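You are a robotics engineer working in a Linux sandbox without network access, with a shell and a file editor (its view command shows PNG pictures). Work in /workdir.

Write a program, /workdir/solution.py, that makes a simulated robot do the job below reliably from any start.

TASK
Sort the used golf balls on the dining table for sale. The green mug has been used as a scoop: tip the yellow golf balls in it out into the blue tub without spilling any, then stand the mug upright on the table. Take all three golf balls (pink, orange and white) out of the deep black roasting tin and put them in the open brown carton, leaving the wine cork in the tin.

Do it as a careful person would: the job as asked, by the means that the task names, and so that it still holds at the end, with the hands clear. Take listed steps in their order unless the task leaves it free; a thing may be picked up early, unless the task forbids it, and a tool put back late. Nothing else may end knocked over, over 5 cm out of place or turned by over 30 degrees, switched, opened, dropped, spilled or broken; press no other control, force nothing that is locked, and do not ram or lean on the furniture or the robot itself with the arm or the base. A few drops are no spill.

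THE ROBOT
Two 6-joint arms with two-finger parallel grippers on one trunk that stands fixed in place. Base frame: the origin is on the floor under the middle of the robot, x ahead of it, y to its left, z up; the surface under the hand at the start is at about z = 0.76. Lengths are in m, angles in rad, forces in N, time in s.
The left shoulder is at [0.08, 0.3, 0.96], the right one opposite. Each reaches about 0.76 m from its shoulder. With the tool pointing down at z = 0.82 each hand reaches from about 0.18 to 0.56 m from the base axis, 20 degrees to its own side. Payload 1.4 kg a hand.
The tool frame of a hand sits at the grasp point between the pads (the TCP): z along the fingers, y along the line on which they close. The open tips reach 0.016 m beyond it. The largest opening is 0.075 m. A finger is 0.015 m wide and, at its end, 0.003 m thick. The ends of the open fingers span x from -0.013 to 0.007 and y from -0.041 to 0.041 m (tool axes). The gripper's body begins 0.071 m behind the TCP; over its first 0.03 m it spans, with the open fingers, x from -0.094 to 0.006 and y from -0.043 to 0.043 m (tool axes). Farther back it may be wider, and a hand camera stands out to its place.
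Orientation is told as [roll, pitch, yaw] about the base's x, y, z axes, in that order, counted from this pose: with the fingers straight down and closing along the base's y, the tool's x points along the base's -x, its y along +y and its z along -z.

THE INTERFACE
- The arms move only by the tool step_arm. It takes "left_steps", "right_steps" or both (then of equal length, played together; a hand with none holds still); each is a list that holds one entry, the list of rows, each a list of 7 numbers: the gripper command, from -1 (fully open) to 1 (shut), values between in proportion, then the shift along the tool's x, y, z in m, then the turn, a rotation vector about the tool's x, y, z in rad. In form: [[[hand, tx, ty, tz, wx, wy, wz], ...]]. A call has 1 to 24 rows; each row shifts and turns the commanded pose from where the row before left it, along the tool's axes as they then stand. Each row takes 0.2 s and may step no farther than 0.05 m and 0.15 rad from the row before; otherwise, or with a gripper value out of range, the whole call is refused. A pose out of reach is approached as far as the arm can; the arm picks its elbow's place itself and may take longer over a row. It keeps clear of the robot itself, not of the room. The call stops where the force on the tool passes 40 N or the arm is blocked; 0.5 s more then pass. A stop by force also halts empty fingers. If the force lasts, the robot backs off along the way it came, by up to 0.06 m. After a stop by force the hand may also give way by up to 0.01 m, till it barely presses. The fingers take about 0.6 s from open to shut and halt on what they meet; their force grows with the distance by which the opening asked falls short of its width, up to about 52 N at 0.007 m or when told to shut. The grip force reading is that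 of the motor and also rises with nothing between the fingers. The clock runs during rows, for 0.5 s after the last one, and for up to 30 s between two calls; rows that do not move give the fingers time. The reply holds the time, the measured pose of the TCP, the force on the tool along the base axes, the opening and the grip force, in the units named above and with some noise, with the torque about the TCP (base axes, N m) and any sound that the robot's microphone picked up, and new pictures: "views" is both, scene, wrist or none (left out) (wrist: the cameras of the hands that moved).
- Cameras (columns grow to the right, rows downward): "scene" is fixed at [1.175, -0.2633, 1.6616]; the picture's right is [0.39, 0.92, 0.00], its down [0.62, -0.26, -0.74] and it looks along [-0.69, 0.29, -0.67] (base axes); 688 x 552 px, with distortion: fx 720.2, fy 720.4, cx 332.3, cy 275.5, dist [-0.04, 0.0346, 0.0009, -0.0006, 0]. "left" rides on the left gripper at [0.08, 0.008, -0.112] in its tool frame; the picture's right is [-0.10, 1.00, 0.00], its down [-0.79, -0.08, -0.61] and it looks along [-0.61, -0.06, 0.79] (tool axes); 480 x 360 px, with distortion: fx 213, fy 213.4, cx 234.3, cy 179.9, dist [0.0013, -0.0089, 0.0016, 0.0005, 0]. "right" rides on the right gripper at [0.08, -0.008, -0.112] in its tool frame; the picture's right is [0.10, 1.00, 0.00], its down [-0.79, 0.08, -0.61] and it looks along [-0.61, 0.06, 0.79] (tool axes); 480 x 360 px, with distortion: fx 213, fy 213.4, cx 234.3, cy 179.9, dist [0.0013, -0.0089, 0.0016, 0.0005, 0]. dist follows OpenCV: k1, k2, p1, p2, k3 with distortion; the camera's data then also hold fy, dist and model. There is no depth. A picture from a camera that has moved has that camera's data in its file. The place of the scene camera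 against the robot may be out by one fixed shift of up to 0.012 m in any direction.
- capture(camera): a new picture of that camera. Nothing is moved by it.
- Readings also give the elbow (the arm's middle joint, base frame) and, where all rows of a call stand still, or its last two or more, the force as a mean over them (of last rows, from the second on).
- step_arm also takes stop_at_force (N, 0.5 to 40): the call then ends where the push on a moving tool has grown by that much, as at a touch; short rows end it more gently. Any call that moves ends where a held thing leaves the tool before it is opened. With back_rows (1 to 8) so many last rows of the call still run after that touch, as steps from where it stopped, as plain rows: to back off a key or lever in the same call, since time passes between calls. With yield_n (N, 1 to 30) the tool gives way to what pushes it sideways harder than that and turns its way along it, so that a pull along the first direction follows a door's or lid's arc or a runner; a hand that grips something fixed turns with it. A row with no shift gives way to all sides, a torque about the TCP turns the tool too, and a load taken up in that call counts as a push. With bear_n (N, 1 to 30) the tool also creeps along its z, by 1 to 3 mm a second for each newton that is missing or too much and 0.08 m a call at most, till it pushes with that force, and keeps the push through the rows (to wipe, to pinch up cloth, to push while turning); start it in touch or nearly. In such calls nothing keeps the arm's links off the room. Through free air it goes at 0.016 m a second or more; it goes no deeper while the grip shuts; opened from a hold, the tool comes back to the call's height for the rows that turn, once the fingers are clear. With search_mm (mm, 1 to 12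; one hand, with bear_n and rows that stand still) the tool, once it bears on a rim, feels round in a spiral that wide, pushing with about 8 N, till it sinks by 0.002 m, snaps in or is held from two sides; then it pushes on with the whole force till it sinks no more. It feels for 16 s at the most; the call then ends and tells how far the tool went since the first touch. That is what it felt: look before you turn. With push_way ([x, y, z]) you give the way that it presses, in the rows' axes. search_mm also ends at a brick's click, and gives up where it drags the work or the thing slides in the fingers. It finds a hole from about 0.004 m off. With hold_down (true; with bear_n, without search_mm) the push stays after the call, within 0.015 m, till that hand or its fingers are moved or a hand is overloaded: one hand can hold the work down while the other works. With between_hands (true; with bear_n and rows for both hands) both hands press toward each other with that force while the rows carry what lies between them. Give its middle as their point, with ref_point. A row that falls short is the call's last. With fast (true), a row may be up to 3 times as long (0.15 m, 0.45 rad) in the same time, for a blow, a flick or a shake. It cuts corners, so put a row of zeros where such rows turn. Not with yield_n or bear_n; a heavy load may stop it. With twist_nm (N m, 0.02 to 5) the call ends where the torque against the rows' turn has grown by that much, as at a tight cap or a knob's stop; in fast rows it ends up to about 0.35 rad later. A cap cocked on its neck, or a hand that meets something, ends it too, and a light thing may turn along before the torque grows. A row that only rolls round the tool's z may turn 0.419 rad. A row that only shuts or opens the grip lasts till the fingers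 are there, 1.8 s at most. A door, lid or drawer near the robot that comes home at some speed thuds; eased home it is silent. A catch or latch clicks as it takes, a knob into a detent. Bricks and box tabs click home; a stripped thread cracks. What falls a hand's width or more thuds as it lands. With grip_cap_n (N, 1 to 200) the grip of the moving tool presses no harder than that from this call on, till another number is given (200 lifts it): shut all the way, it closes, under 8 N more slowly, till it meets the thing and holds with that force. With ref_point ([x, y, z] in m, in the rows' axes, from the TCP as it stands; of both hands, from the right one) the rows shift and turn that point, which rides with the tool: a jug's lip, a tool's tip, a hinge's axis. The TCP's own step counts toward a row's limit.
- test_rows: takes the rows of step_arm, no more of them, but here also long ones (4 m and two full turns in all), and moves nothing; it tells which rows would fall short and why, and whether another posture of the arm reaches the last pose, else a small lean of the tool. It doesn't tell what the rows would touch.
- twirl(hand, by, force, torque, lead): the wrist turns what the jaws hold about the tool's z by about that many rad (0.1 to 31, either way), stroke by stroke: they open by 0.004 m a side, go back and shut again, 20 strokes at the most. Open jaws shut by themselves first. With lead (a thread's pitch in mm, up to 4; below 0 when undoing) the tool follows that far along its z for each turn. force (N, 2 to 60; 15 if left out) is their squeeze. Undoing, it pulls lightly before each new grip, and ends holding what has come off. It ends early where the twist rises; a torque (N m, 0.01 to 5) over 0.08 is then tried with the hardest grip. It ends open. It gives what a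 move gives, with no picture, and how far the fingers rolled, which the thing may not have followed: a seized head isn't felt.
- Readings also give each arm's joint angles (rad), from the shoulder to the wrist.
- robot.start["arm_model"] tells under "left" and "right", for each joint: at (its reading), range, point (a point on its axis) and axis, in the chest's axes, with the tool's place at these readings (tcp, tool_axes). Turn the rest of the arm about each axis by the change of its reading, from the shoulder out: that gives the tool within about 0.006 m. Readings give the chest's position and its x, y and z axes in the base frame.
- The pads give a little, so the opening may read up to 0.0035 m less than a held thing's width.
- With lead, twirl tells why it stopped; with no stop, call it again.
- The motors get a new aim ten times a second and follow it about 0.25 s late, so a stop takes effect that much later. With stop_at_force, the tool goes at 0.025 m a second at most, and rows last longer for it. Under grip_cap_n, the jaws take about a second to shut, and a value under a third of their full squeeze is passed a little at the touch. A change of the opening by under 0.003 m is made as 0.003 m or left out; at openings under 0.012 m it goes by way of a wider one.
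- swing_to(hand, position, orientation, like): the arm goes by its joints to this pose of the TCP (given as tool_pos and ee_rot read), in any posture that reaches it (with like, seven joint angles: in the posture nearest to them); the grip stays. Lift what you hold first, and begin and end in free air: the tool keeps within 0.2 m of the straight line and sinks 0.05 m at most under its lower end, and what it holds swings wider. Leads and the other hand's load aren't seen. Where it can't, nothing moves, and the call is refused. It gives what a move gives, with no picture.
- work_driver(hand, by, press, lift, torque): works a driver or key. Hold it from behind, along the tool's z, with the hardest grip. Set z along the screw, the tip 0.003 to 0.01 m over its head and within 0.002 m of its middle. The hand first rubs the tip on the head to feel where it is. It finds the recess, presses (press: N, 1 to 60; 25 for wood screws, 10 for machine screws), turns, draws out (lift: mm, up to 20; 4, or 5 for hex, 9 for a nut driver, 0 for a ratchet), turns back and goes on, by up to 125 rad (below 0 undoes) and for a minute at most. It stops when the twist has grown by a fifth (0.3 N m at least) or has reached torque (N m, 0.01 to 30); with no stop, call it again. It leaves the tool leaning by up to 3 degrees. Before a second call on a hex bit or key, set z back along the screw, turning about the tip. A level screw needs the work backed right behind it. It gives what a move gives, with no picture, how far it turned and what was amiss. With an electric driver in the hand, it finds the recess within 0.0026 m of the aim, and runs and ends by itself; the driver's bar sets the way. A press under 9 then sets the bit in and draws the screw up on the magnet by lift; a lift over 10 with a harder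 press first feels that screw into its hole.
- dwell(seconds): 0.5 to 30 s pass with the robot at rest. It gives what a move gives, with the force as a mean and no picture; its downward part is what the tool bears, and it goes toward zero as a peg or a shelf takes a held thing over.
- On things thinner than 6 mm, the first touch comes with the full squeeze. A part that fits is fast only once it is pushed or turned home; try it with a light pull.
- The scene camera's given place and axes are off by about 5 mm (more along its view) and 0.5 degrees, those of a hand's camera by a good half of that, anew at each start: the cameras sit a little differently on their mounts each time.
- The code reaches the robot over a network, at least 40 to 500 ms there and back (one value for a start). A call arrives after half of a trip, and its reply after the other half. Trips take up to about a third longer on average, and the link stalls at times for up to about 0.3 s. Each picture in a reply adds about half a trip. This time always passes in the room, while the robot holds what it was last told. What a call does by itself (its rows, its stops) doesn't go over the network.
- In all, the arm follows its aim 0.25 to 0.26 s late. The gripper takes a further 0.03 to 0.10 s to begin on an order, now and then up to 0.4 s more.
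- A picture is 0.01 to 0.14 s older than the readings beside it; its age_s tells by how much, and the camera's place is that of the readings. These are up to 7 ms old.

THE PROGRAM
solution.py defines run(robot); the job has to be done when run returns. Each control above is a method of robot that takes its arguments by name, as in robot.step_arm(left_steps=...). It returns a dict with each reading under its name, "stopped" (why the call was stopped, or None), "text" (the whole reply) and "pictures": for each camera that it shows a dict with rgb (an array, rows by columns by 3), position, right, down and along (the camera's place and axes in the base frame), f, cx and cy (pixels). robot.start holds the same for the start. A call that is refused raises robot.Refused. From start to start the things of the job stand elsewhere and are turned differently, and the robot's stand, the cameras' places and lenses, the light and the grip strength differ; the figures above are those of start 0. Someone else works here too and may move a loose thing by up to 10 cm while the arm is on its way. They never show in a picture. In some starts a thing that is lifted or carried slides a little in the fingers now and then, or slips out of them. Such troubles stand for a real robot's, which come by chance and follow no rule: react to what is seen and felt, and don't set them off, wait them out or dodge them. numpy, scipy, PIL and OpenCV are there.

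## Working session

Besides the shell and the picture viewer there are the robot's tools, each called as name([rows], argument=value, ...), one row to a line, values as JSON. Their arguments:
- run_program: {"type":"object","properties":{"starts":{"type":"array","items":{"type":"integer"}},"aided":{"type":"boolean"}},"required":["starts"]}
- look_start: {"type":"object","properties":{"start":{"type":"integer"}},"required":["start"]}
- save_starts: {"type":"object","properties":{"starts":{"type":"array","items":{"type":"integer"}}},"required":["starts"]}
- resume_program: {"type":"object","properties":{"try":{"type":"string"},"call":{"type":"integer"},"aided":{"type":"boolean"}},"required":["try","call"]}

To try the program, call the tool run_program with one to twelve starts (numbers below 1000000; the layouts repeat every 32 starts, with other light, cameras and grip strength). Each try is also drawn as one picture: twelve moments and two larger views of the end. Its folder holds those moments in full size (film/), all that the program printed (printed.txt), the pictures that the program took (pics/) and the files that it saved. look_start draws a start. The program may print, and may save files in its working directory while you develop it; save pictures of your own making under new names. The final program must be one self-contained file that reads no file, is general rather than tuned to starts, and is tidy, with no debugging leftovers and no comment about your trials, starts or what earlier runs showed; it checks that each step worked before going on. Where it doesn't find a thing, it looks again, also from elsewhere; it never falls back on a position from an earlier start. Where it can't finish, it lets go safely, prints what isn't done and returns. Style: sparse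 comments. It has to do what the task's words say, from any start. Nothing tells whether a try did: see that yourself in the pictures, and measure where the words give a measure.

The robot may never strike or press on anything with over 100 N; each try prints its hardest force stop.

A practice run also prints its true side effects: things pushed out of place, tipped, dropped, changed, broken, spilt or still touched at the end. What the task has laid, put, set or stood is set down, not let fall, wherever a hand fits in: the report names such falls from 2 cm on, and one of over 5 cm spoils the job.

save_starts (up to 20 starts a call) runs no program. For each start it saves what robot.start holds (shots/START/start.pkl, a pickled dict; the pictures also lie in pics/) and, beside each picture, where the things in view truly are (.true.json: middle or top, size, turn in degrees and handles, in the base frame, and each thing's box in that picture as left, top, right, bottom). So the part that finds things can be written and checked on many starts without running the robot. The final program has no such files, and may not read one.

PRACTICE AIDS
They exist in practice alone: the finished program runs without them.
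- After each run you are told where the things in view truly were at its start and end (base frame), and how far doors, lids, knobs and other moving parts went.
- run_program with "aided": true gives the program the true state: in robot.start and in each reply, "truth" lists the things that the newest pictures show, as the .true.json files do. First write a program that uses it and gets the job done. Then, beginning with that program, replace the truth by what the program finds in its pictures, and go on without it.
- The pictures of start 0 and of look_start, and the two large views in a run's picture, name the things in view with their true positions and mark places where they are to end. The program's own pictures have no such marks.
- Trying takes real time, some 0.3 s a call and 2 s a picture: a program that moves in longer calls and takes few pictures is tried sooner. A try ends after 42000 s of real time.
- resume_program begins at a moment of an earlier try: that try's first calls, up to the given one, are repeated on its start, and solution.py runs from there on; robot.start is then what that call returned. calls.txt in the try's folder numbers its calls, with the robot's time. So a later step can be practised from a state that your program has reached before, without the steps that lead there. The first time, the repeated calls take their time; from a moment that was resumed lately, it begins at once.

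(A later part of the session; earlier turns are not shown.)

```bash
cd /workdir/dev; cat p4_arm.py p5_plan.py
```

```text
# ---------------------------------------------------------------- arms

class Trouble(Exception):
    """A step did not work out."""


class Lost(Exception):
    """A thing is nowhere to be seen."""


class Arm:
    JOINTS = [0, 1, 3, 4, 5, 6]
    STIFFNESS = np.array([80.0, 80.0, 80.0, 10.0, 10.0, 10.0])  # N m per rad
    FRICTION = rad([0.15, 0.55, 0.5, 0.25, 0.25, 0.25])  # by how much a moving joint trails
    SPREAD = np.array([0.06] * 6 + [0.003] * 3 + [0.02] * 2)  # of the joints' zeros, the tool's and the base's places

    def __init__(self, robot, side):
        self.robot, self.side, self.sign = robot, side, 1 if side == "left" else -1
        model, chest = robot.start["arm_model"][side], np.array(robot.start["chest position"])
        self.q0 = np.array(model["at"])[self.JOINTS]
        self.low, self.high = np.array(model["range"])[self.JOINTS].T
        self.low[2] = 0.35  # the elbow stays bent
        self.points = np.array(model["point"])[self.JOINTS] + chest
        self.axes = unit(np.array(model["axis"])[self.JOINTS])
        self.tool0 = Pose(model["tcp"] + chest, Rotation.from_matrix(np.array(model["tool_axes"]).T).as_matrix())
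        self.errors, self.marks = np.zeros(11), []
        self.read(robot.start)
        self.aim, self.goal = self.reading, self.tool
        self.goal_q, self.sense, self.bias = self.q, np.zeros(6), np.zeros(6)
        self.load, self.load_at = 0.0, np.zeros(3)
        self.grip = -1.0

    def read(self, reply):
        turn = Rotation.from_euler("xyz", reply[self.side + "_ee_rot"]).as_matrix()
        self.reading = Pose(reply[self.side + "_tool_pos"], turn @ FINGERS_DOWN)
        self.q = np.array(reply[self.side + "_joint angles"])[self.JOINTS]
        self.tool = self.forward(self.q)[0] @ self.nominal(self.q)[0].inv() @ self.reading
        self.width = reply[self.side + "_grip_width"]
        self.reply = reply

    def nominal(self, q):
        """The tool's pose and the joints' points and axes, as the motors have them."""
        link, points, axes = Pose(np.zeros(3), np.eye(3)), [], []
        for point, axis, angle in zip(self.points, self.axes, q - self.q0):
            points.append(link @ point)
            axes.append(link.R @ axis)
            turn = rot(axis * angle)
            link = link @ Pose(point - turn @ point, turn)
        return link @ self.tool0, np.array(points), np.array(axes)

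    def forward(self, q, errors=None):
        """The same in the scene camera's frame, corrected by what has been learnt."""
        errors = self.errors if errors is None else errors
        tool, points, axes = self.nominal(q + errors[:6])
        shift = np.r_[errors[9:], 0.0]
        return Pose(tool @ errors[6:9] + shift, tool.R), points + shift, axes

    def learn(self, correction, around):
        """Calibrates the arm from a correction of its present pose, measured on things round a point."""
        known = around + np.vstack([ring(0.15, 0.0, 3), 0.1 * UP])
        self.marks.append((self.q, (correction @ self.forward(self.q)[0]).inv() @ known, known))

        def misses(errors):
            rows = [errors / self.SPREAD, (self.forward(self.q0, errors * (np.arange(11) < 9))[0].p - self.tool0.p) / 0.004]
            rows += [(self.forward(q, errors)[0] @ seen - known).ravel() / 0.003 for q, seen, known in self.marks]
            return np.concatenate(rows)

        self.errors = least_squares(misses, self.errors, x_scale=self.SPREAD, loss="soft_l1", f_scale=2).x
        self.goal = self.forward(self.goal_q)[0]
        self.read(self.reply)

    def solve(self, pose, q=None, roughly=False):
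        """The posture for a pose, or None; roughly, the tool may lean off by up to 0.3 rad to get there."""
        q, weight = self.q0 if q is None else q, 0.03 if roughly else 0.3
        for _ in range(30):
            tool, points, axes = self.forward(q)
            error = np.r_[pose.p - tool.p, weight * cv2.Rodrigues(pose.R @ tool.R.T)[0].ravel()]
            if np.linalg.norm(error) < 1e-4:
                return q
            J = np.vstack([np.cross(axes, tool.p - points).T, weight * axes.T])
            if roughly:
                pull = J.T @ error
                J = J * ~((q <= self.low) & (pull < 0) | (q >= self.high) & (pull > 0))
            step = np.linalg.solve(J.T @ J + 1e-4 * np.eye(6), J.T @ error)
            q = np.clip(q + step * min(1.0, 0.5 / np.abs(step).max()), self.low, self.high)
        length, angle = self.forward(q)[0].gap(pose)
        return q if roughly and length < 0.006 and angle < 0.3 else None

    def slacks(self, poses):
        """How far the joints stay from their ends along a path, in rad; -1 from where it is out of reach."""
        q, slacks = None, np.full(len(poses), -1.0)
        for i, pose in enumerate(poses):
            q = self.solve(pose, q)
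            if q is None:
                break
            slacks[i] = min((q - self.low).min(), (self.high - q).min())
        return slacks

    def reaches(self, poses, slack=0.12):
        return self.slacks(poses).min() >= slack

    def hulls(self):
        """Convex bodies round the links and the hand."""
        joints = self.forward(self.q)[1]
        cube = np.array([[x, y, z] for x in (-1, 1) for y in (-1, 1) for z in (-1, 1)]) * 0.04
        ends = [*joints[1:], self.tool @ [-0.044, 0, -0.08]]
        links = [np.vstack([a + cube, b + cube]) for a, b in zip(ends, ends[1:])]
        return [*links, self.tool @ hand_points(self.width)]

    def toward(self, point):
        return bearing(np.asarray(point) - self.points[0])

    def command_for(self, q):
        """The pose to ask for so that the soft joints, with their load and friction, come to q."""
        tool, points, axes = self.forward(q)
        sag = np.cross(axes, tool @ self.load_at - points) @ (-self.load * UP) / self.STIFFNESS
        return self.nominal(np.clip(q + self.FRICTION * self.sense + self.bias - sag, self.low, self.high))[0]

    def send(self, aims, rest, **options):
        rows, last = [], self.aim
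        for aim in aims:
            length, angle = last.gap(aim)
            n = int(max(np.ceil(length / 0.048), np.ceil(angle / 0.145), 1))
            for i in range(n):
                step = last.toward(aim, i / n).inv() @ last.toward(aim, (i + 1) / n)
                rows.append([float(v) for v in (self.grip, *step.p, *rotvec(step.R))])
            last = aim
        rows += [[self.grip] + [0.0] * 6] * rest
        for i in range(0, len(rows), 24):
            self.read(self.robot.step_arm(**{self.side + "_steps": [rows[i:i + 24]]}, **options))
            if self.reply["stopped"]:
                self.aim, self.goal = self.reading, self.tool
                self.goal_q, self.sense, self.bias = self.q, np.zeros(6), np.zeros(6)
                raise Trouble(f"the {self.side} arm was stopped: {self.reply['stopped']}")
        self.aim = last

    def move(self, *poses, pace=0.035, turn=0.11, rest=1, **options):
        """Goes through the poses in straight lines."""
        postures, last = [self.goal_q], self.goal
        for pose in poses:
            length, angle = last.gap(pose)
            n = int(max(np.ceil(length / pace), np.ceil(angle / turn), 1))
            for i in range(1, n + 1):
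                q = self.solve(last.toward(pose, i / n), postures[-1])
                postures.append(self.solve(last.toward(pose, i / n), postures[-1], True) if q is None else q)
                if postures[-1] is None:
                    raise Trouble(f"a pose is out of the {self.side} arm's reach")
            last = pose
        aims = []
        for before, q in zip(postures, postures[1:]):
            self.sense = np.clip(self.sense + (q - before) / 0.002, -1, 1)
            aims.append(self.command_for(q))
        self.goal, self.goal_q = last, postures[-1]
        self.send(aims, rest, **options)

    def trim(self, within=0.002, tries=3):
        """Corrects what the joints still trail behind the goal."""
        for _ in range(tries):
            length, angle = self.tool.gap(self.goal)
            reached = self.solve(self.tool, self.goal_q)
            if reached is None or (length < within and angle < 10 * within):
                break
            error = self.goal_q - reached
            error[np.abs(error) < 0.0015] = 0.0
            self.sense = np.where(error == 0, self.sense, np.sign(error))
            self.bias = np.clip(self.bias + 0.8 * error, -3 * self.FRICTION - 0.02, 3 * self.FRICTION + 0.02)
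            self.send([self.command_for(self.goal_q)], 1)

    def bear(self, load, at=None, rows=3):
        """Takes up or hands over a load, in N, without moving."""
        self.load_at = self.load_at if at is None else np.array(at, float)
        aims = []
        for self.load in np.linspace(self.load, load, rows + 1)[1:]:
            aims.append(self.command_for(self.goal_q))
        self.send(aims, 0)

    def set_jaws(self, opening, rest=3, **options):
        self.grip = float(np.clip(1 - 2 * opening / OPENING, -1, 1))
        self.send([], rest, **options)

    def holds_mug(self):
        return self.grip > 0.9 and 0.0025 < self.width < 0.015

    def holds_ball(self):
        return self.grip > 0.9 and 0.034 < self.width < 0.047

    def look(self, load=None):
        view = View(self.robot.capture(camera=self.side)["pictures"][self.side], self.reading, self.width)
        view = view.moved(self.tool @ self.reading.inv(), 0.015 if self.marks else 0.05)
        return view if load is None else view.without(self.tool @ load)


# ---------------------------------------------------------------- planning

def hand_points(opening):
    """Points on the fingers, the gripper's body, its camera and the wrist, in the tool frame."""
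    fingers = [(x, side * (opening / 2 + y), 0.016 - back)
               for back in np.linspace(0, 0.076, 11)
               for x in np.linspace(0.007, -0.013 - 1.07 * back, 3 + int(back / 0.012))
               for y in (0.0, 0.003 + 0.33 * back) for side in (-1, 1)]
    body = [(x, y, z) for x in np.linspace(-0.094, 0.006, 6) for y in np.linspace(-0.05, 0.05, 6) for z in (-0.065, -0.1)]
    camera = CAMERA + [(x, y, z) for x in (-0.014, 0.014) for y in (-0.022, 0, 0.022) for z in (-0.014, 0.014)]
    stalk = np.linspace(CAMERA, [-0.01, 0, -0.17], 6)
    wrist = np.vstack([ring(0.04, z, 8) for z in (-0.14, -0.2)]) + [-0.044, 0, 0]
    return np.vstack([fingers, body, camera, stalk, wrist])


class Obstacle:
    """A rounded rectangle drawn up from the table, filled or as a thin wall."""

    def __init__(self, box, pose, hollow=False):
        self.box, self.inverse, self.hollow = box, pose.inv(), hollow
        self.top = pose.p[2] + box[2]

    def outside(self, points):
        e = np.abs((self.inverse @ points)[..., :2]) - np.array(self.box[:2]) / 2 + self.box[3]
        return np.linalg.norm(np.maximum(e, 0), axis=-1) + np.minimum(e.max(-1), 0) - self.box[3]

    def across(self, points):
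        outside = self.outside(points)
        return np.maximum(np.abs(outside + 0.0015) - 0.0015 if self.hollow else outside, 0)


def post(p, radius, height):
    return Obstacle((2 * radius, 2 * radius, height, radius), standing(p[0], p[1], 0.0))


def gaps(obstacles, points):
    return np.min([np.hypot(o.across(points), np.maximum(points[..., 2] - o.top, 0)) for o in obstacles], axis=0)


def rise_needed(obstacles, floor, points, margin):
    """By how much the points must rise to clear everything by the margin; below zero if they may sink."""
    rise = floor + margin - points[:, 2].min()
    for o in obstacles:
        across = o.across(points)
        near = across < margin
        if near.any():
            rise = max(rise, (o.top + np.sqrt(margin ** 2 - across[near] ** 2) - points[near, 2]).max())
    return rise


def route(start, goal, body, obstacles, floor, margin):
    """The straight way between two poses, raised wherever the body needs it."""
    length, angle = start.gap(goal)
    path = [start.toward(goal, t) for t in np.linspace(0, 1, int(max(length / 0.03, angle / 0.11)) + 2)]
    heights = [pose.p[2] + max(rise_needed(obstacles, floor, pose @ body, margin), 0) for pose in path]
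    heights = ndimage.maximum_filter1d(heights, 3, mode="nearest")
    return [Pose([*pose.p[:2], z], pose.R) for pose, z in zip(path, heights)] + [goal]


def viewpoint(arm, target, distance, yaw=None, leans=(5, 15, 25, 35, 45, 55)):
    """A pose from which the hand's camera sees the target clear of the fingers, as steeply as the arm can."""
    yaw = arm.toward(target) if yaw is None else yaw
    for lean in rad(leans):
        for turn in rad([0, 15, -15]):
            R = hand_axes(yaw + turn, lean)
            pose = Pose(target - R @ (CAMERA + distance * unit(np.array([-0.3, 0, 1]))), R)
            if arm.reaches([pose], 0.15):
                return pose
    raise Trouble(f"the {arm.side} hand cannot look there")


def plan_ball(arm, spots, obstacles, opening, enough, axes=None):
    """The tool pose with the most room that has the ball at one of the spots, given with their costs."""
    hand = hand_points(opening) - BALL_IN_TOOL
    sight = np.linspace(0.2, 1, 20)[:, None] * (CAMERA - BALL_IN_TOOL)
    costs, places = map(np.array, zip(*spots))
    facing = arm.toward(places[0])
    ways = [(0.0, axes)] if axes is not None else [
        (0.002 * abs(turn) + 0.015 * (lean - 0.3) ** 2, hand_axes(facing + turn, lean))
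        for turn in rad(np.arange(-90, 91, 15)) for lean in rad([0, 10, 20, 30, 37, 44, 50])]
    options = []
    for awkward, R in ways:
        if arm.reaches([Pose(places.mean(0) - R @ BALL_IN_TOOL + dz * UP, R) for dz in (0.07, 0.0)], 0.01):
            points = hand @ R.T
            room = gaps(obstacles, places[:, None] + points[points[:, 2] < 0.1])
            blind = len(spots) == 1 and gaps(obstacles, places[0] + sight @ R.T).min() < 0.008
            total = costs + awkward + 0.004 * blind + 0.0002 * (room < 0.004).sum(1) - np.minimum(room.min(1), enough)
            options += [(cost, gap, Pose(place - R @ BALL_IN_TOOL, R)) for cost, gap, place in zip(total, room.min(1), places)]
    for _, gap, pose in sorted(options, key=lambda o: o[0])[:400]:
        if arm.reaches([pose.shifted(0.07 * UP), pose], 0.12 if axes is None else 0.02):
            return pose, gap
    raise Trouble(f"the {arm.side} hand cannot reach the spot")


def plan_put(arm, box, place, others, obstacles, filling, axes=None):
    """The pose at which to let a ball go in a box; while that is filling, at its far side, to leave room for more."""
    side = np.sign(heading(arm.toward(place.p)) @ place.R[:, 1])
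    seats = [place @ [end * (box[0] / 2 - 0.045), side * (box[1] / 2 - 0.031), 0] for end in (-1, 1)]
    spots = []
    for x, y, drop in itertools.product(np.linspace(-1, 1, 13) * (box[0] / 2 - 0.032),
                                        np.linspace(-1, 1, 7) * (box[1] / 2 - 0.031), (0.002, 0.008)):
        p = place @ [x, y, BALL_R + 0.002 + drop]
        room = min([Obstacle(box, place, True).across(p) - BALL_R, *[apart(p, q) - 2 * BALL_R + 0.004 for q in others]])
        spots.append((0.3 * drop - 1.5 * min(room, 0.006) + 0.8 * filling * min(apart(p, seat) for seat in seats), p))
    obstacles = obstacles + [post(p, 0.012, 2 * BALL_R) for p in others]
    return plan_ball(arm, sorted(spots, key=lambda s: s[0])[:50], obstacles, RELEASE, 0.008, axes)[0]


def rim_grip(side):
    """The tool's pose in the mug's frame with one finger inside the wall and one outside, side from the handle."""
    return Pose((MUG_R - 0.0035) * heading(side) + PINCH_Z * UP, hand_axes(side + np.pi / 2, rad(47)))


def plan_grip(arm, mug, shunned, obstacles):
    """The grip that keeps off the shunned sides and leaves the handle out of the way of the pour."""
    options = []
    for side in rad(np.arange(55, 311, 10)):
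        poses = [(mug @ rim_grip(side)).shifted(dz * UP) for dz in (0.08, 0.0)]
        if arm.reaches(poses):
            room = min(gaps(obstacles, poses[1] @ hand_points(PINCH_OPENING)).min(), 0.015)
            crowding = sum(max(rad(65) - abs(wrap(side - other)), 0) for other in shunned)
            options.append((5 * crowding + abs(side - rad(143)) - 300 * room, side))
    if not options:
        raise Trouble("the mug is out of reach")
    return rim_grip(min(options)[1])


def pouring_pose(aim, way, spout, tilt, short):
    """The mug tilted toward the heading way, over the spot of its rim that lies spout from the handle's opposite."""
    R = rot(tilt * heading(way + np.pi / 2)) @ about_z(way - spout + np.pi)
    lip = np.array([-MUG_R * np.cos(spout), -MUG_R * np.sin(spout), MUG_H])
    return Pose(aim - short * heading(way) - R @ lip, R)


def pour_poses(arm, tub, manner, held, obstacles, margin=0.012):
    """The mug's poses through a pour, each as low as the mug and the hand may go."""
    swing, skew, nearer = manner
    facing = arm.toward(tub.p)
    aim, spout = tub.p - nearer * heading(facing), bearing(held.inv().p) - skew
    body = np.vstack([mug_points(), held.inv() @ hand_points(0.009)])
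    poses = [pouring_pose(aim, facing + rad(60) + swing * min(tilt / 68, 1), spout, rad(tilt), short) for tilt, short in POUR]
    return [pose.shifted(UP * rise_needed(obstacles, tub.p[2] + 0.008, pose @ body, margin)) for pose in poses]


def plan_pour(arm, tub, held, obstacles):
    """The manner in which the arm can pour from the least height.

    That is: how far the mug swings round the tub as it tilts, by how much the lip is off the grip's opposite,
    and how much nearer to the arm than the tub's middle it aims.
    """
    for nearer in (0.0, 0.012, 0.024):
        options = []
        for swing, skew in itertools.product(rad(np.arange(0, 61, 10)), rad([15, 25, 35, 45, 55])):
            poses = pour_poses(arm, tub, (swing, skew, nearer), held, obstacles)
            slacks = arm.slacks([pose @ held.inv() for pose in poses])
            if min(slacks[:-1]) > 0.2 - 6 * nearer:
                height = np.mean([pose.p[2] for pose in poses[6:9]])
                ease = 0.1 * min(*slacks[:-1], 0.3) + 0.008 * (slacks[-1] > 0.08)
                options.append((height - ease + 0.004 * swing + 0.01 * skew, swing, skew, nearer))
        if options:
            return min(options)[1:]
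    raise Trouble("the tub is out of reach")


def plan_stand(arm, spot, held, obstacles):
    """The free pose nearest to spot in which the mug can be let go."""
    body = np.vstack([held.inv() @ hand_points(PINCH_OPENING), mug_points()])
    shifts = sorted(itertools.product(np.arange(-3, 4) * 0.02, np.arange(-6, 5) * 0.02), key=lambda d: np.hypot(2 * d[0], d[1]))
    for shift, turn in itertools.product(shifts, rad([0, -20, 20, -40, 40])):
        pose = spot.shifted([*shift, 0]) @ standing(0, 0, turn, 0)
        if gaps(obstacles, pose @ body).min() > 0.008 and arm.reaches([pose.shifted(dz * UP) @ held.inv() for dz in (0.06, 0)], 0.05):
            return pose
    return spot
```

```bash
cd /workdir/dev; cat p6_task.py
```

```text
# ---------------------------------------------------------------- the job

FINDERS = {"mug": find_mug, "tub": find_tub, "carton": find_carton, "tin": find_tin}
BOXES = {"tub": TUB, "carton": CARTON, "tin": TIN}


class Places(dict):
    def __missing__(self, name):
        raise Lost(f"the {name} is not to be found")


class Job:
    def __init__(self, robot):
        self.robot = robot
        self.left, self.right = Arm(robot, "left"), Arm(robot, "right")
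        self.places, self.cork, self.stretch = Places(), None, 1.0
        self.balls = {colour: [] for colour in HOMES}
        self.strangers = {colour: [] for colour in HOMES}  # lookalikes that are no part of the job
        self.held, self.held_width = None, 0.0  # the mug in the right tool's frame, and the opening with it
        self.mug_spot, self.pour_path, self.tipped = None, [], False
        self.blocked = []  # the sides of the mug at which a finger did not go in

    # ---- knowing where things are

    def overview(self, picture=None):
        view = View(picture or self.robot.capture(camera="scene")["pictures"]["scene"])
        view.eye = MIDDLE + (view.eye - MIDDLE) / self.stretch
        view = view.without(*self.left.hulls(), *self.right.hulls())
        return view if self.held is None else view.without(self.right.tool @ self.held @ mug_points())

    def survey(self, view, names=FINDERS):
        """Notes the places of the things that a picture shows, and returns their names."""
        found = []
        for name in names:
            if name == "mug" and self.held is not None:
                continue
            old = self.places.get(name)
            sighting = old and best_of([fit_again(view, name, old)], 0.58, 0.4)
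            if not sighting or sighting.met < 0.78:
                other = FINDERS[name](view, old and old.p)
                sighting = other if other and (not sighting or other.met > sighting.met + 0.1) else sighting
            if sighting:
                self.places[name] = sighting.pose
                found.append(name)
        return found

    def place(self, name):
        if name not in self.places:
            arm = self.left if name == "tin" else self.right
            self.park(self.other(arm))
            self.inspect(arm, name, 0.36)
        return self.places[name]

    def holder(self, p):
        """The name of the vessel in which a point lies, or None."""
        if "mug" in self.places and self.held is None and apart(p, self.places["mug"].p) < MUG_R:
            return "mug"
        return next((n for n, box in BOXES.items() if n in self.places and Obstacle(box, self.places[n]).outside(p) < 0), None)

    def note_balls(self, view, box, colours=SALE):
        """Notes the balls in a box, and returns the colours that the picture shows."""
        place, found = self.places[box], []
        view = view.within(place @ outline(BOXES[box], BOXES[box][2], 0.002))
        for colour in colours:
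            inside = [p for p in find_balls(view, colour, place.p) if self.holder(p) == box]
            if inside:
                self.balls[colour] = inside if colour == "yellow" else inside[:1]
                found.append(colour)
        return found

    def strays(self, view, colour, doubt=0.25):
        """The balls of a colour that lie loose on the table and weren't there before."""
        return [p for p in find_balls(view, colour, doubt=doubt)
                if self.holder(p) is None and all(apart(p, q) > 0.045 for q in self.strangers[colour])]

    def calibrate(self, arm, name):
        """Matches the hand's view of the things to the scene camera's, from above them all and from close to one."""
        middle, thing = MIDDLE + [0, 0.1 * arm.sign, 0], self.place(name).p + 0.04 * UP
        self.park(self.other(arm))
        for target, distance, yaw in [(middle, 0.42, -0.1 * arm.sign), (thing, 0.28, None), (thing, 0.36, None), (middle, 0.36, None)]:
            self.travel(arm, viewpoint(arm, target, distance, yaw))
            close, far = arm.look(), self.overview()
            self.survey(far)
            if "tin" in self.places:
                self.note_balls(far, "tin")
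            balls = [("ball", Pose(p, np.eye(3))) for colour in SALE for p in self.balls[colour]]
            correction = locate(close, [*self.places.items(), *balls])
            if correction:
                arm.learn(correction, target)
                close = close.moved(arm.tool @ close.tool.inv(), 0.015)
                self.survey(close, [name])
            for colour, view in itertools.product(SALE if self.tipped else HOMES, (close, far)):
                self.strangers[colour] += self.strays(view, colour, 0.35)
            if len(arm.marks) == 2:
                return

    def obstacles(self, hollow=(), *but):
        """All that is known to stand on the table, but for the mug or balls at the given places."""
        found = [Obstacle(box, self.places[n], n in hollow) for n, box in BOXES.items() if n in self.places]
        mug = self.places.get("mug")
        if mug and self.held is None and not any(mug is p for p in but):
            found += [post(mug.p, MUG_R, MUG_H), post(mug @ [MUG_R + 0.02, 0, 0], 0.02, MUG_H)]
        if self.cork is not None:
            found.append(post(self.cork, CORK_R, CORK_H))
        balls = [p for places in self.balls.values() for p in places if not any(p is q for q in but)]
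        return found + [post(p, BALL_R, 2 * BALL_R + 0.003) for p in balls]

    def sweep(self, arm):
        return [MIDDLE + [-0.02, arm.sign * y, 0] for y in (0.3, 0.1, -0.1)]

    def inspect(self, arm, name, distance, load=None):
        """Looks at a thing from close by; where it isn't found there, looks for it from elsewhere."""
        sweep = self.sweep(arm)
        for _ in range(6):
            known = name in self.places
            target = self.places[name].p if known else sweep[0]
            self.travel(arm, viewpoint(arm, target + 0.04 * UP, distance if known else 0.36), load)
            view = arm.look(load)
            if self.survey(view, [name]):
                if known and apart(self.places[name].p, target) < 0.04:
                    return view
                continue
            self.places.pop(name, None)
            self.survey(self.overview(), [name])
            if not known or (name in self.places and apart(self.places[name].p, target) < 0.02):
                sweep, distance = sweep[1:] + sweep[:1], distance + 0.04
        raise Lost(f"the {name} is not to be found")

    # ---- moving

    def travel(self, arm, goal, load=None, rest=2):
        """Takes the hand to a pose, over whatever stands on the table."""
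        body = hand_points(arm.width) if load is None else np.vstack([hand_points(arm.width), load])
        floor = TABLE + (MUG_H if load is None else TUB[2])
        arm.move(*route(arm.goal, goal, body, self.obstacles(), floor, 0.02), rest=rest)

    def park(self, arm):
        spot = np.array([0.29, arm.sign * 0.4, 0.96])
        if np.linalg.norm(arm.goal.p - spot) > 0.03:
            self.travel(arm, Pose(spot, hand_axes(arm.toward(spot), 0.0)))

    def lower(self, arm, load):
        """Brings a load straight down onto what is below it."""
        body = arm.goal @ np.vstack([load, hand_points(arm.width)])
        arm.move(arm.goal.shifted(min(rise_needed(self.obstacles(BOXES), TABLE, body, 0.002), 0) * UP), pace=0.008)

    def withdraw(self):
        for arm in (self.left, self.right):
            if arm.holds_ball():
                self.lower(arm, ball_points(BALL_IN_TOOL))
                self.leave_ball(arm)
            elif self.held is not None and arm is self.right:
                self.free_mug_hand()
            self.park(arm)

    # ---- the mug

    def take_mug(self, ball_side):
        arm, mug = self.right, self.places["mug"]
        grip = plan_grip(arm, mug, [ball_side, *self.blocked[-1:]], self.obstacles((), mug))
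        above = grip.shifted(0.05 * UP)
        arm.set_jaws(PINCH_OPENING, 0)
        self.travel(arm, mug @ above, rest=1)
        for _ in range(3):
            arm.trim()
            sighting = fit_standing(arm.look(), "mug", mug, 0.01)
            off, mug = apart(sighting.pose.p, mug.p), sighting.pose
            if sighting.met < 0.55 or off > 0.02:
                raise Trouble("the mug is not where it was")
            if off < 0.005:
                break
            arm.move(mug @ above, pace=0.012)
        self.places["mug"] = mug
        arm.move(mug @ grip.shifted(0.04 * UP), mug @ grip, pace=0.01)
        held, met = mug_in_hand(arm.look(), arm.tool.inv() @ mug)
        if met < 0.6 or apart(held.inv().p, grip.p) > 0.012:
            raise Trouble("the mug is not where it was")
        if held.inv().p[2] > PINCH_TOP:
            self.blocked.append(bearing(grip.p))
            raise Trouble("the finger does not go into the mug")
        self.mug_spot = Pose((arm.tool @ held).p, sighting.apparent.R)
        arm.move(arm.tool, rest=0)
        arm.set_jaws(0.0, 5, grip_cap_n=200)
        if not arm.holds_mug():
            raise Trouble("the mug's wall is not between the fingers")
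        self.held = held
        arm.bear(4.0, held @ MUG_MIDDLE)
        arm.move(arm.goal.shifted(0.022 * UP), pace=0.006)

    def leave_mug(self):
        arm = self.right
        self.held, self.pour_path, arm.load = None, [], 0.0
        arm.set_jaws(PINCH_OPENING, 4)
        arm.move(arm.goal.shifted(0.06 * UP), pace=0.012)

    def check_mug(self):
        """Measures how the mug sits in the hand."""
        arm = self.right
        if not arm.holds_mug():
            raise Trouble("the mug has left the hand")
        held, met = mug_in_hand(arm.look(), self.held)
        self.held_width = arm.width
        if met > 0.6:
            self.held, arm.load_at = held, held @ MUG_MIDDLE

    def check_tub(self):
        if not tub_stays(self.overview(), self.places["tub"]):
            raise Trouble("the tub is not where it was")

    def carry_mug(self, *poses, **options):
        self.right.move(*[pose @ self.held.inv() for pose in poses], **options)
        if abs(self.right.width - self.held_width) > 0.0008:
            self.check_mug()

    def carry_upright(self, goal):
        body = np.vstack([mug_points(), self.held.inv() @ hand_points(self.right.width)])
        self.carry_mug(*route(self.right.goal @ self.held, goal, body, self.obstacles(), TABLE + 0.008, 0.012), pace=0.02, turn=0.08)

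    def pour(self):
        arm = self.right

        def manner():
            return plan_pour(arm, self.places["tub"], self.held, self.obstacles(["tub"]))

        def path(how, margin):
            return pour_poses(arm, self.places["tub"], how, self.held, self.obstacles(["tub"]), margin)

        self.check_mug()
        self.carry_upright(path(manner(), 0.012)[0])
        self.check_tub()
        self.check_mug()
        if self.held.inv().p[2] > PINCH_TOP:
            raise Trouble("the mug has slid too far down")
        how = manner()
        self.pour_path = path(how, 0.016)
        self.carry_mug(*self.pour_path[:5], pace=0.015, turn=0.07)
        arm.trim(0.003, 2)
        self.check_mug()
        self.check_tub()
        self.pour_path, self.tipped = path(how, 0.014), True
        *slow, steep, steepest = self.pour_path[5:]
        for pose in slow:
            self.carry_mug(pose, pace=0.01, turn=0.03, rest=2)
        arm.load = 3.1
        ends = [steep, steepest] if arm.reaches([pose @ self.held.inv() for pose in self.pour_path], 0.05) else [steep]
        self.carry_mug(*ends, pace=0.01, turn=0.05, rest=5)

    def stand_mug(self):
        arm = self.right
        if self.pour_path:
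            upright = (arm.goal @ self.held).R[2, 2]
            back = [pose.shifted(0.006 * UP) for pose in self.pour_path[::-1] if pose.R[2, 2] > upright]
            self.carry_mug((arm.goal @ self.held).shifted(0.006 * UP), *back, pace=0.025, turn=0.1)
            self.pour_path = []
        self.survey(self.overview(), BOXES)
        self.check_mug()
        self.carry_upright(plan_stand(arm, self.mug_spot, self.held, self.obstacles()).shifted(0.018 * UP))
        self.check_mug()
        spot = plan_stand(arm, self.mug_spot, self.held, self.obstacles())
        arm.move(spot.shifted(0.005 * UP) @ self.held.inv(), pace=0.006)
        arm.bear(0.0)
        arm.move(spot.shifted(-0.002 * UP) @ self.held.inv(), pace=0.004)
        self.places["mug"] = standing(*spot.p[:2], spot.yaw)
        self.leave_mug()

    def free_mug_hand(self):
        arm = self.right
        for _ in range(3):
            try:
                if self.held is not None and arm.holds_mug():
                    return self.stand_mug()
            except Trouble as trouble:
                print(trouble)
        if self.held is not None and arm.holds_mug():
            self.lower(arm, self.held @ mug_points())
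        if self.held is not None or arm.goal.p[2] < TABLE + 0.14:
            self.leave_mug()

    def empty_mug(self):
        arm, troubled = self.right, False
        self.calibrate(arm, "tub")
        for tries_left in range(6, -1, -1):
            try:
                if troubled:
                    self.free_mug_hand()
                    self.inspect(arm, "tub", 0.3)
                troubled = False
                arm.set_jaws(OPENING, 0)
                ball_side = mug_contents(self.inspect(arm, "mug", 0.26), self.places["mug"])
                if self.tipped and ball_side is None:
                    return
                if tries_left:
                    self.take_mug(ball_side or 0.0)
                    self.pour()
                    self.stand_mug()
            except Trouble as trouble:
                print(trouble)
                troubled = True
        raise Trouble("the mug is not seen empty")

    # ---- the balls

    def pick(self, arm, colour, ball):
        goal, _ = plan_ball(arm, [(0.0, ball)], self.obstacles(BOXES, ball), 0.066, 0.02)
        arm.set_jaws(0.066, 0)
        self.travel(arm, goal.shifted(0.07 * UP), rest=1)
        arm.trim()
        near = find_balls(arm.look(), colour, ball, 0.025)
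        if not near:
            raise Trouble(f"the {colour} ball is not where it was")
        for _ in range(2):
            arm.move(Pose(near[0] - goal.R @ BALL_IN_TOOL, goal.R), pace=0.02)
            arm.trim()
            near = find_balls(arm.look(), colour, near[0], 0.04)
            if not near or np.linalg.norm(near[0] - arm.tool @ BALL_IN_TOOL) < 0.005:
                break
        arm.set_jaws(0.0, 6, grip_cap_n=30)
        if arm.holds_ball():
            self.balls[colour] = [p for p in self.balls[colour] if p is not ball]
            arm.bear(0.45, BALL_IN_TOOL, 1)
            arm.move(arm.goal.shifted(0.02 * UP), pace=0.01)
        if not arm.holds_ball():
            raise Trouble(f"the {colour} ball is not in the hand")

    def put(self, arm, colour, box):
        load = ball_points(BALL_IN_TOOL)
        mates = [c for c in HOMES if HOMES[c] == box and (c != colour or c == "yellow")]

        def plan(axes=None):
            others = [p for c in HOMES for p in self.balls[c] if self.holder(p) == box]
            return plan_put(arm, BOXES[box], self.places[box], others, self.obstacles(BOXES, *others), len(others) < 2, axes)

        for _ in range(3):
            goal = plan()
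            self.travel(arm, goal.shifted(0.06 * UP), load, 1)
            arm.trim()
            view = arm.look(load)
            sighting = fit_again(view, box, self.places[box])
            if sighting.met > 0.55 and sighting.seen > 0.3 and apart(sighting.pose.p, self.places[box].p) < 0.025:
                self.places[box] = sighting.pose
                self.note_balls(view, box, mates)
                break
            self.note_balls(self.inspect(arm, box, 0.26, load), box, mates)
        goal = plan(goal.R)
        self.travel(arm, goal.shifted(0.05 * UP), load, 0)
        if not arm.holds_ball():
            raise Trouble(f"the {colour} ball has left the hand")
        arm.move(goal, pace=0.012)
        arm.trim(0.003, 1)
        self.balls[colour].append(goal @ BALL_IN_TOOL)
        self.leave_ball(arm)
        self.note_balls(arm.look(), box, {colour, *mates})

    def leave_ball(self, arm):
        arm.load = 0.0
        arm.set_jaws(max(arm.width, RELEASE), 4)
        arm.move(arm.goal.shifted(max(TABLE + 0.1 - arm.goal.p[2], 0.0) * UP), pace=0.02)

    def look_into(self, box, colours=SALE):
        """Looks for balls in a box from close by; those that aren't seen there are forgotten."""
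        arm = self.right if box in self.places and self.places[box].p[1] < -0.22 else self.left
        self.park(self.other(arm))
        view = self.inspect(arm, box, 0.34 if box == "tin" else 0.24)
        for colour in colours:
            self.balls[colour] = [p for p in self.balls[colour] if self.holder(p) != box]
        if box == "tin":
            self.cork = find_cork(view, self.places["tin"])
        return self.note_balls(view, box, colours)

    def other(self, arm):
        return self.right if arm is self.left else self.left

    def seek(self, colour, boxes):
        """The place of a ball in one of these boxes or loose on the table."""
        for box in boxes:
            if self.look_into(box, [colour]):
                return self.balls[colour][0]
        for arm in (self.left, self.right):
            self.park(self.other(arm))
            for target in self.sweep(arm)[::-1]:
                self.travel(arm, viewpoint(arm, target, 0.36))
                found = self.strays(arm.look(), colour)
                if found:
                    self.balls[colour] = [min(found, key=lambda p: apart(p, target))]
                    return self.balls[colour][0]
        raise Lost(f"the {colour} ball is not to be found")

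    def fetch(self, colour, ball):
        """Takes a ball to where it belongs."""
        box = HOMES[colour]
        self.place(box)
        arm = self.left if ball[1] > -0.12 else self.right
        self.park(self.other(arm))
        try:
            self.pick(arm, colour, ball)
            self.put(arm, colour, box)
        except (Trouble, Lost) as trouble:
            print(trouble)
            self.free_ball_hand(arm, colour, [box, self.holder(ball) or "tin"])

    def free_ball_hand(self, arm, colour, boxes):
        for box in boxes:
            try:
                if arm.holds_ball():
                    return self.put(arm, colour, box)
            except (Trouble, Lost) as trouble:
                print(trouble)
        if arm.holds_ball():
            self.lower(arm, ball_points(BALL_IN_TOOL))
        self.leave_ball(arm)

    def gather_spilt(self):
        """Makes sure that the yellow balls are in the tub."""
        for _ in range(5):
            self.look_into("tub", ["yellow"])
            in_tub = [p for p in self.balls["yellow"] if self.holder(p) == "tub"]
            if len(in_tub) > 1 and not self.strays(self.overview(), "yellow"):
                return
            self.fetch("yellow", self.seek("yellow", ("carton", "tin")))
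        raise Trouble("a yellow ball lies outside the tub")

    def move_balls(self):
        tries = {colour: 5 for colour in SALE}
        for _ in range(20):
            to_do = [c for c in SALE if tries[c] and not any(self.holder(p) == "carton" for p in self.balls[c])]
            if not to_do:
                there = self.look_into("carton")
                to_do = [c for c in SALE if c not in there]
                if not any(tries[c] for c in to_do):
                    break
                continue
            colour = to_do[0]
            tries[colour] -= 1
            try:
                in_tin = colour in self.look_into("tin", to_do)
                ball = self.balls[colour][0] if in_tin else self.seek(colour, ("carton", "tub", "tin"))
                if self.holder(ball) != "carton":
                    self.fetch(colour, ball)
            except Trouble as trouble:
                print(trouble)
            except Lost as lost:
                print(lost)
                tries[colour] = 0
        if to_do:
            raise Trouble("not seen in the carton: " + ", ".join(to_do))

    def find_things(self):
        picture = self.robot.start["pictures"]["scene"]
        self.survey(self.overview(picture))
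        self.stretch = stretch(self.overview(picture), self.places)
        if "tin" in self.survey(self.overview(picture)):
            self.note_balls(self.overview(picture), "tin")
        if len(self.places) < len(FINDERS):
            self.withdraw()
            self.survey(self.overview())
        for name in FINDERS:
            self.place(name)

    def change_hands(self):
        self.withdraw()
        self.calibrate(self.left, "carton")


def run(robot):
    job, undone = Job(robot), []
    for step, name in [(job.find_things, "finding the things"), (job.empty_mug, "emptying the mug and standing it up"),
                       (job.change_hands, "readying the left hand"), (job.gather_spilt, "getting the yellow balls into the tub"),
                       (job.move_balls, "putting the tin's balls in the carton"), (job.withdraw, "taking the hands clear")]:
        try:
            step()
        except (Trouble, Lost, robot.Refused) as trouble:
            undone.append(f"{name} ({trouble})")
    print("Not done: " + "; ".join(undone) if undone else "Done.")
```

```bash
cd /workdir/dev; cat devlog.py rp.py t38.py t37.py tm.py; ls /workdir; ls /workdir/runs 2>/dev/null | tail -30
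```

```text
import pickle, traceback, time
np.set_printoptions(precision=4,suppress=True,linewidth=200)
class Spy:
    def __init__(s,robot):
        s.r=robot; s.t={}; s.start=robot.start; s.Refused=robot.Refused; s.log=[('start',{},robot.start)]; s.truth=robot.start.get('truth')
    def __getattr__(s,n):
        f=getattr(s.r,n)
        def call(**kw):
            t=time.time()
            try: o=f(**kw)
            except s.Refused as e:
                s.log.append((n,kw,{'refused':str(e)})); raise
            s.log.append((n,kw,o)); s.t[n]=s.t.get(n,0)+time.time()-t
            if o.get('stopped'): print('   STOPPED',len(s.log)-1,o['stopped'])
            if o.get('heard'): print('   heard',len(s.log)-1,o['heard'])
            return o
        return call
    def dump(s): pickle.dump(s.log,open('log.pkl','wb'))
_run=run
def run(robot):
    spy=Spy(robot); t=time.time()
    try: _run(spy)
    except Exception: print(traceback.format_exc()[-700:])
    print('calls',len(spy.log),'real %.0f'%(time.time()-t),{k:round(v) for k,v in spy.t.items()})
    spy.dump()
# offline replay of a logged run with instrumented finders
from dv import *
import os; LOOSE=os.environ.get('LOOSE')
class Done(BaseException): pass
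class Replay:
    class Refused(Exception): pass
    def __init__(s,log): s.log=log; s.i=0; s.start=log[0][2]; s.truth=s.start.get('truth')
    def __getattr__(s,n):
        def call(**kw):
            s.i+=1
            if s.i>=len(s.log): raise Done
            m,k,o=s.log[s.i]
            if LOOSE:
                if n!='capture': s.i-=1; j=s.i+1; 
                if n!='capture':
                    while j<len(s.log) and s.log[j][0]!='capture': j+=1
                    s.i=j-1
                    while s.log[j-1][0]=='capture': j-=1
                    return s.log[j-1][2]
                while s.i<len(s.log) and s.log[s.i][0]!='capture': s.i+=1
                if s.i>=len(s.log): raise Done
                m,k,o=s.log[s.i]
            if m!=n or k.get('camera')!=kw.get('camera') or set(k)!=set(kw): print('diverged at',s.i,m,n); raise Done
            if 'refused' in o: raise s.Refused(o['refused'])
            if o.get('pictures') and 'truth' in o: s.truth=o['truth']
            return o
        return call
def load(d): return pickle.load(open(f'/workdir/runs/{d}/log.pkl','rb'))
def views(log):
    st={}
    for i,(n,kw,o) in enumerate(log):
        if 'left_tool_pos' in o: st=o
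        for k,p in (o.get('pictures') or {}).items():
            yield i,k,(View(p) if k=='scene' else View(p,toolpose(st,k),st[k+'_grip_width'])),o.get('truth')
NAMES={'mug':'mug','tub':'clean-ball tub','carton':'sale carton','tin':'roasting tin'}
def terr(r,name,s):
    try: m=tpose(r.truth,NAMES[name]); return f"err {((s.pose.p-m.p)*1e3).round(0)} {np.degrees(wrap(s.pose.yaw-m.yaw,np.pi/2)):.1f}"
    except Exception: return f'at {s.pose.p.round(3)}'
def sight(r,name,s): return 'NONE' if s is None else f"{terr(r,name,s)} met {s.met:.2f} seen {s.seen:.2f} lean {np.degrees(s.lean).round(1)}"
if __name__=='__main__':
  orig={k:getattr(lib,k) for k in dir(lib)}; F=dict(lib.FINDERS); LEARN=lib.Arm.learn
  for d in sys.argv[1:]:
    print('##',d); r=Replay(load(d)); depth=[0]
    def wrapf(f,show):
        def g(*a,**k):
            depth[0]+=1
            try: o=f(*a,**k)
            finally: depth[0]-=1
            if depth[0]==0 and not (k.get('doubt') or (isinstance(a[0],View) and a[0].tool is None and r.i and not os.environ.get('ALL'))): print(r.i,show(o,*a,**k))
            return o
        return g
    for name in F:
        lib.FINDERS[name]=wrapf(F[name],lambda o,*a,name=name,**k:f'{name} {sight(r,name,o)}'); setattr(lib,'find_'+name,lib.FINDERS[name])
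    lib.fit_again=wrapf(orig['fit_again'],lambda o,v,e,*a,**k:'refit '+e+' '+sight(r,e.split()[0],o))
    lib.fit_standing=wrapf(orig['fit_standing'],lambda o,v,e,*a,**k:'fit '+e+' '+sight(r,e.split()[0],o))
    def berr(p):
        T=[np.array(t['centre']) for t in r.truth or [] if 'golf' in t['name']]
        return ((p-min(T,key=lambda c:np.linalg.norm(c-p)))*1e3).round(0) if T else p.round(3)
    lib.find_balls=wrapf(orig['find_balls'],lambda o,v,c,*a,**k:f'{c} '+' '.join(str(berr(p)) for p in o)+(f' in tool {((v.tool.inv()@o[0])*1e3).round(1)}' if o and v.tool is not None else ''))
    lib.mug_in_hand=wrapf(orig['mug_in_hand'],lambda o,v,g:f'in hand met {o[1]:.2f} tcp in mug {(o[0].inv().p*1e3).round(1)} side {np.degrees(bearing(o[0].inv().p)):.0f} tilt {np.degrees(np.arccos((v.tool@o[0]).R[2,2])):.1f} z {((v.tool@o[0]).p[2]-TABLE)*1e3:.1f} '+(f'd {((o[0].p-g.p)*1e3).round(1)} {np.degrees(rotvec(o[0].R@g.R.T)).round(1)}' if o[0] else ''))
    lib.plan_ball=wrapf(orig['plan_ball'],lambda o,*a,**k:f'plan {o[0].p.round(3)} yaw {np.degrees(wrap(o[0].yaw+np.pi)):.0f} lean {np.degrees(np.arccos(min(-o[0].R[2,2],1))):.0f} room {o[1]:.3f}' if o[0] else 'no plan')
    lib.locate=wrapf(orig['locate'],lambda o,v,t:f'locate '+(f'{((o@v.tool.p-v.tool.p)*1e3).round()} {np.degrees(rotvec(o.R)).round(1)}' if o else 'NONE'))
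    def learn(a,*pairs):
        LEARN(a,*pairs); print(r.i,a.side,'learn',np.degrees(a.errors[:6]).round(1),(a.errors[6:]*1e3).round(0),'res',[int(1e3*np.linalg.norm(a.forward(q)[0]@x-k,axis=1).max()) for q,x,k in a.marks])
    lib.Arm.learn=learn
    lib.find_cork=wrapf(orig['find_cork'],lambda o,*a:f"cork {o if o is None else [((o-t['centre'])*1e3).round() for t in r.truth or [] if 'cork' in t['name']]}")
    lib.mug_contents=wrapf(orig['mug_contents'],lambda o,*a:f'contents {o and np.degrees(o)}')
    try: lib.run(r)
    except Done: pass
    except lib.Trouble as e: print('Trouble',e)
from rp import *
def finger(opening):
    return np.array([(x, (opening / 2 + y), 0.016 - back) for back in np.linspace(0, 0.076, 77) for x in np.linspace(0.007, -0.013 - 1.07 * back, 12) for y in (0.0, 0.003 + 0.33 * back)])
def clear(g,w,ball=73):
    P=g@finger(w)
    b=np.linalg.norm(P-(0.0135*heading(rad(ball))+.062*UP),axis=1).min()-BALL_R
    Q=P[P[:,2]<MUG_H]; r=np.hypot(Q[:,0],Q[:,1]); fw=unit(np.cross(g.R[:,1],UP)); t=Q@fw
    return b*1e3,(.035-r[t<0].max())*1e3,(.035-r[t>0].max())*1e3,g.p@fw*1e3,-g.p@unit(g.R[:,1]*[1,1,0])*1e3
if __name__=='__main__':
  for d in sys.argv[1:]:
    log=load(d); r=Replay(log); f=lib.mug_in_hand
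    def h(v,g0):
        o=f(v,g0); g=o[0].inv(); w=[x[2]['right_grip_width'] for x in log[:r.i] if 'right_grip_width' in x[2]][-1]
        print(d[9:],r.i,'w %.1f side %.0f z %.1f lean %.0f roll %.1f'%(w*1e3,np.degrees(bearing(g.p))%360,g.p[2]*1e3,np.degrees(np.arccos(-g.R[2,2])),np.degrees(np.arcsin(g.R[2,1]))),'ball %.1f back %.1f front %.1f  t %.1f r %.1f'%clear(g,w))
        return o
    lib.mug_in_hand=h; mb=lib.Job.change_hands
    def stop(s): raise Done
    lib.Job.change_hands=stop
    try: lib.run(r)
    except Done: pass
    lib.mug_in_hand=f
from rp import *
ims=[];labs=[]
for a in sys.argv[1:]:
    d,ids=a.split(':'); ids=list(map(int,ids.split(',')))
    for i,k,v,T in views(load(d)):
        if i in ids: ims.append(v.rgb[:,:,::-1].astype('uint8')); labs.append(f'{d[9:]} {i}')
mont(ims,'m.png',3,620,labs)
# compact timeline: mug poses, carton/tin/cork moves, stops, sounds, widths while holding
from dv import *
for d in sys.argv[1:]:
    log=pickle.load(open(f'/workdir/runs/{d}/log.pkl','rb')); last={}; out=[]; w={'left':None,'right':None}
    for i,(n,kw,o) in enumerate(log):
        if 'refused' in o: out.append(f'{i} REFUSED'); continue
        if o.get('stopped'): out.append(f"{i} STOP {o['stopped'][:60]}")
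        if o.get('heard'): out.append(f"{i} HEARD {o['heard']}")
        for s in w:
            if s+'_steps' in kw:
                shut=kw[s+'_steps'][0][-1][0]>.9; x=o[s+'_grip_width']
                if shut and (w[s] is None or abs(x-w[s])>.0006): out.append(f'{i} {s[0]}w {x*1e3:.1f}'); w[s]=x
                if not shut: w[s]=None
        if o.get('pictures') and 'truth' in o:
            for t in o['truth']:
                if t['name'] in('mug','clean-ball tub','sale carton','roasting tin','wine cork'):
                    v=np.r_[np.array(t['centre'])*1e3,t['yaw'],t['tilt']]
                    if t['name'] in last and np.abs(v-last[t['name']]).max()>2.5: out.append(f"{i} {t['name'].split()[-1]} {' '.join(str(int(a)) for a in v)}")
                    if t['name'] not in last or np.abs(v-last[t['name']]).max()>2.5: last[t['name']]=v
    print('##',d,' | '.join(out))
dev
pics
runs
shots
solution.py
start0
011_start109
011_start110
011_start112
011_start113
011_start114
011_start97
011_start98
012_start110
013_start110
014_start114
014_start12
014_start97
015_start114
015_start12
015_start97
020_start10
020_start113
020_start70106
021_start102
021_start109
021_start112
021_start113
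021_start14
021_start15
021_start194816
021_start231119
021_start29
021_start30006
021_start400002
021_start70001
```

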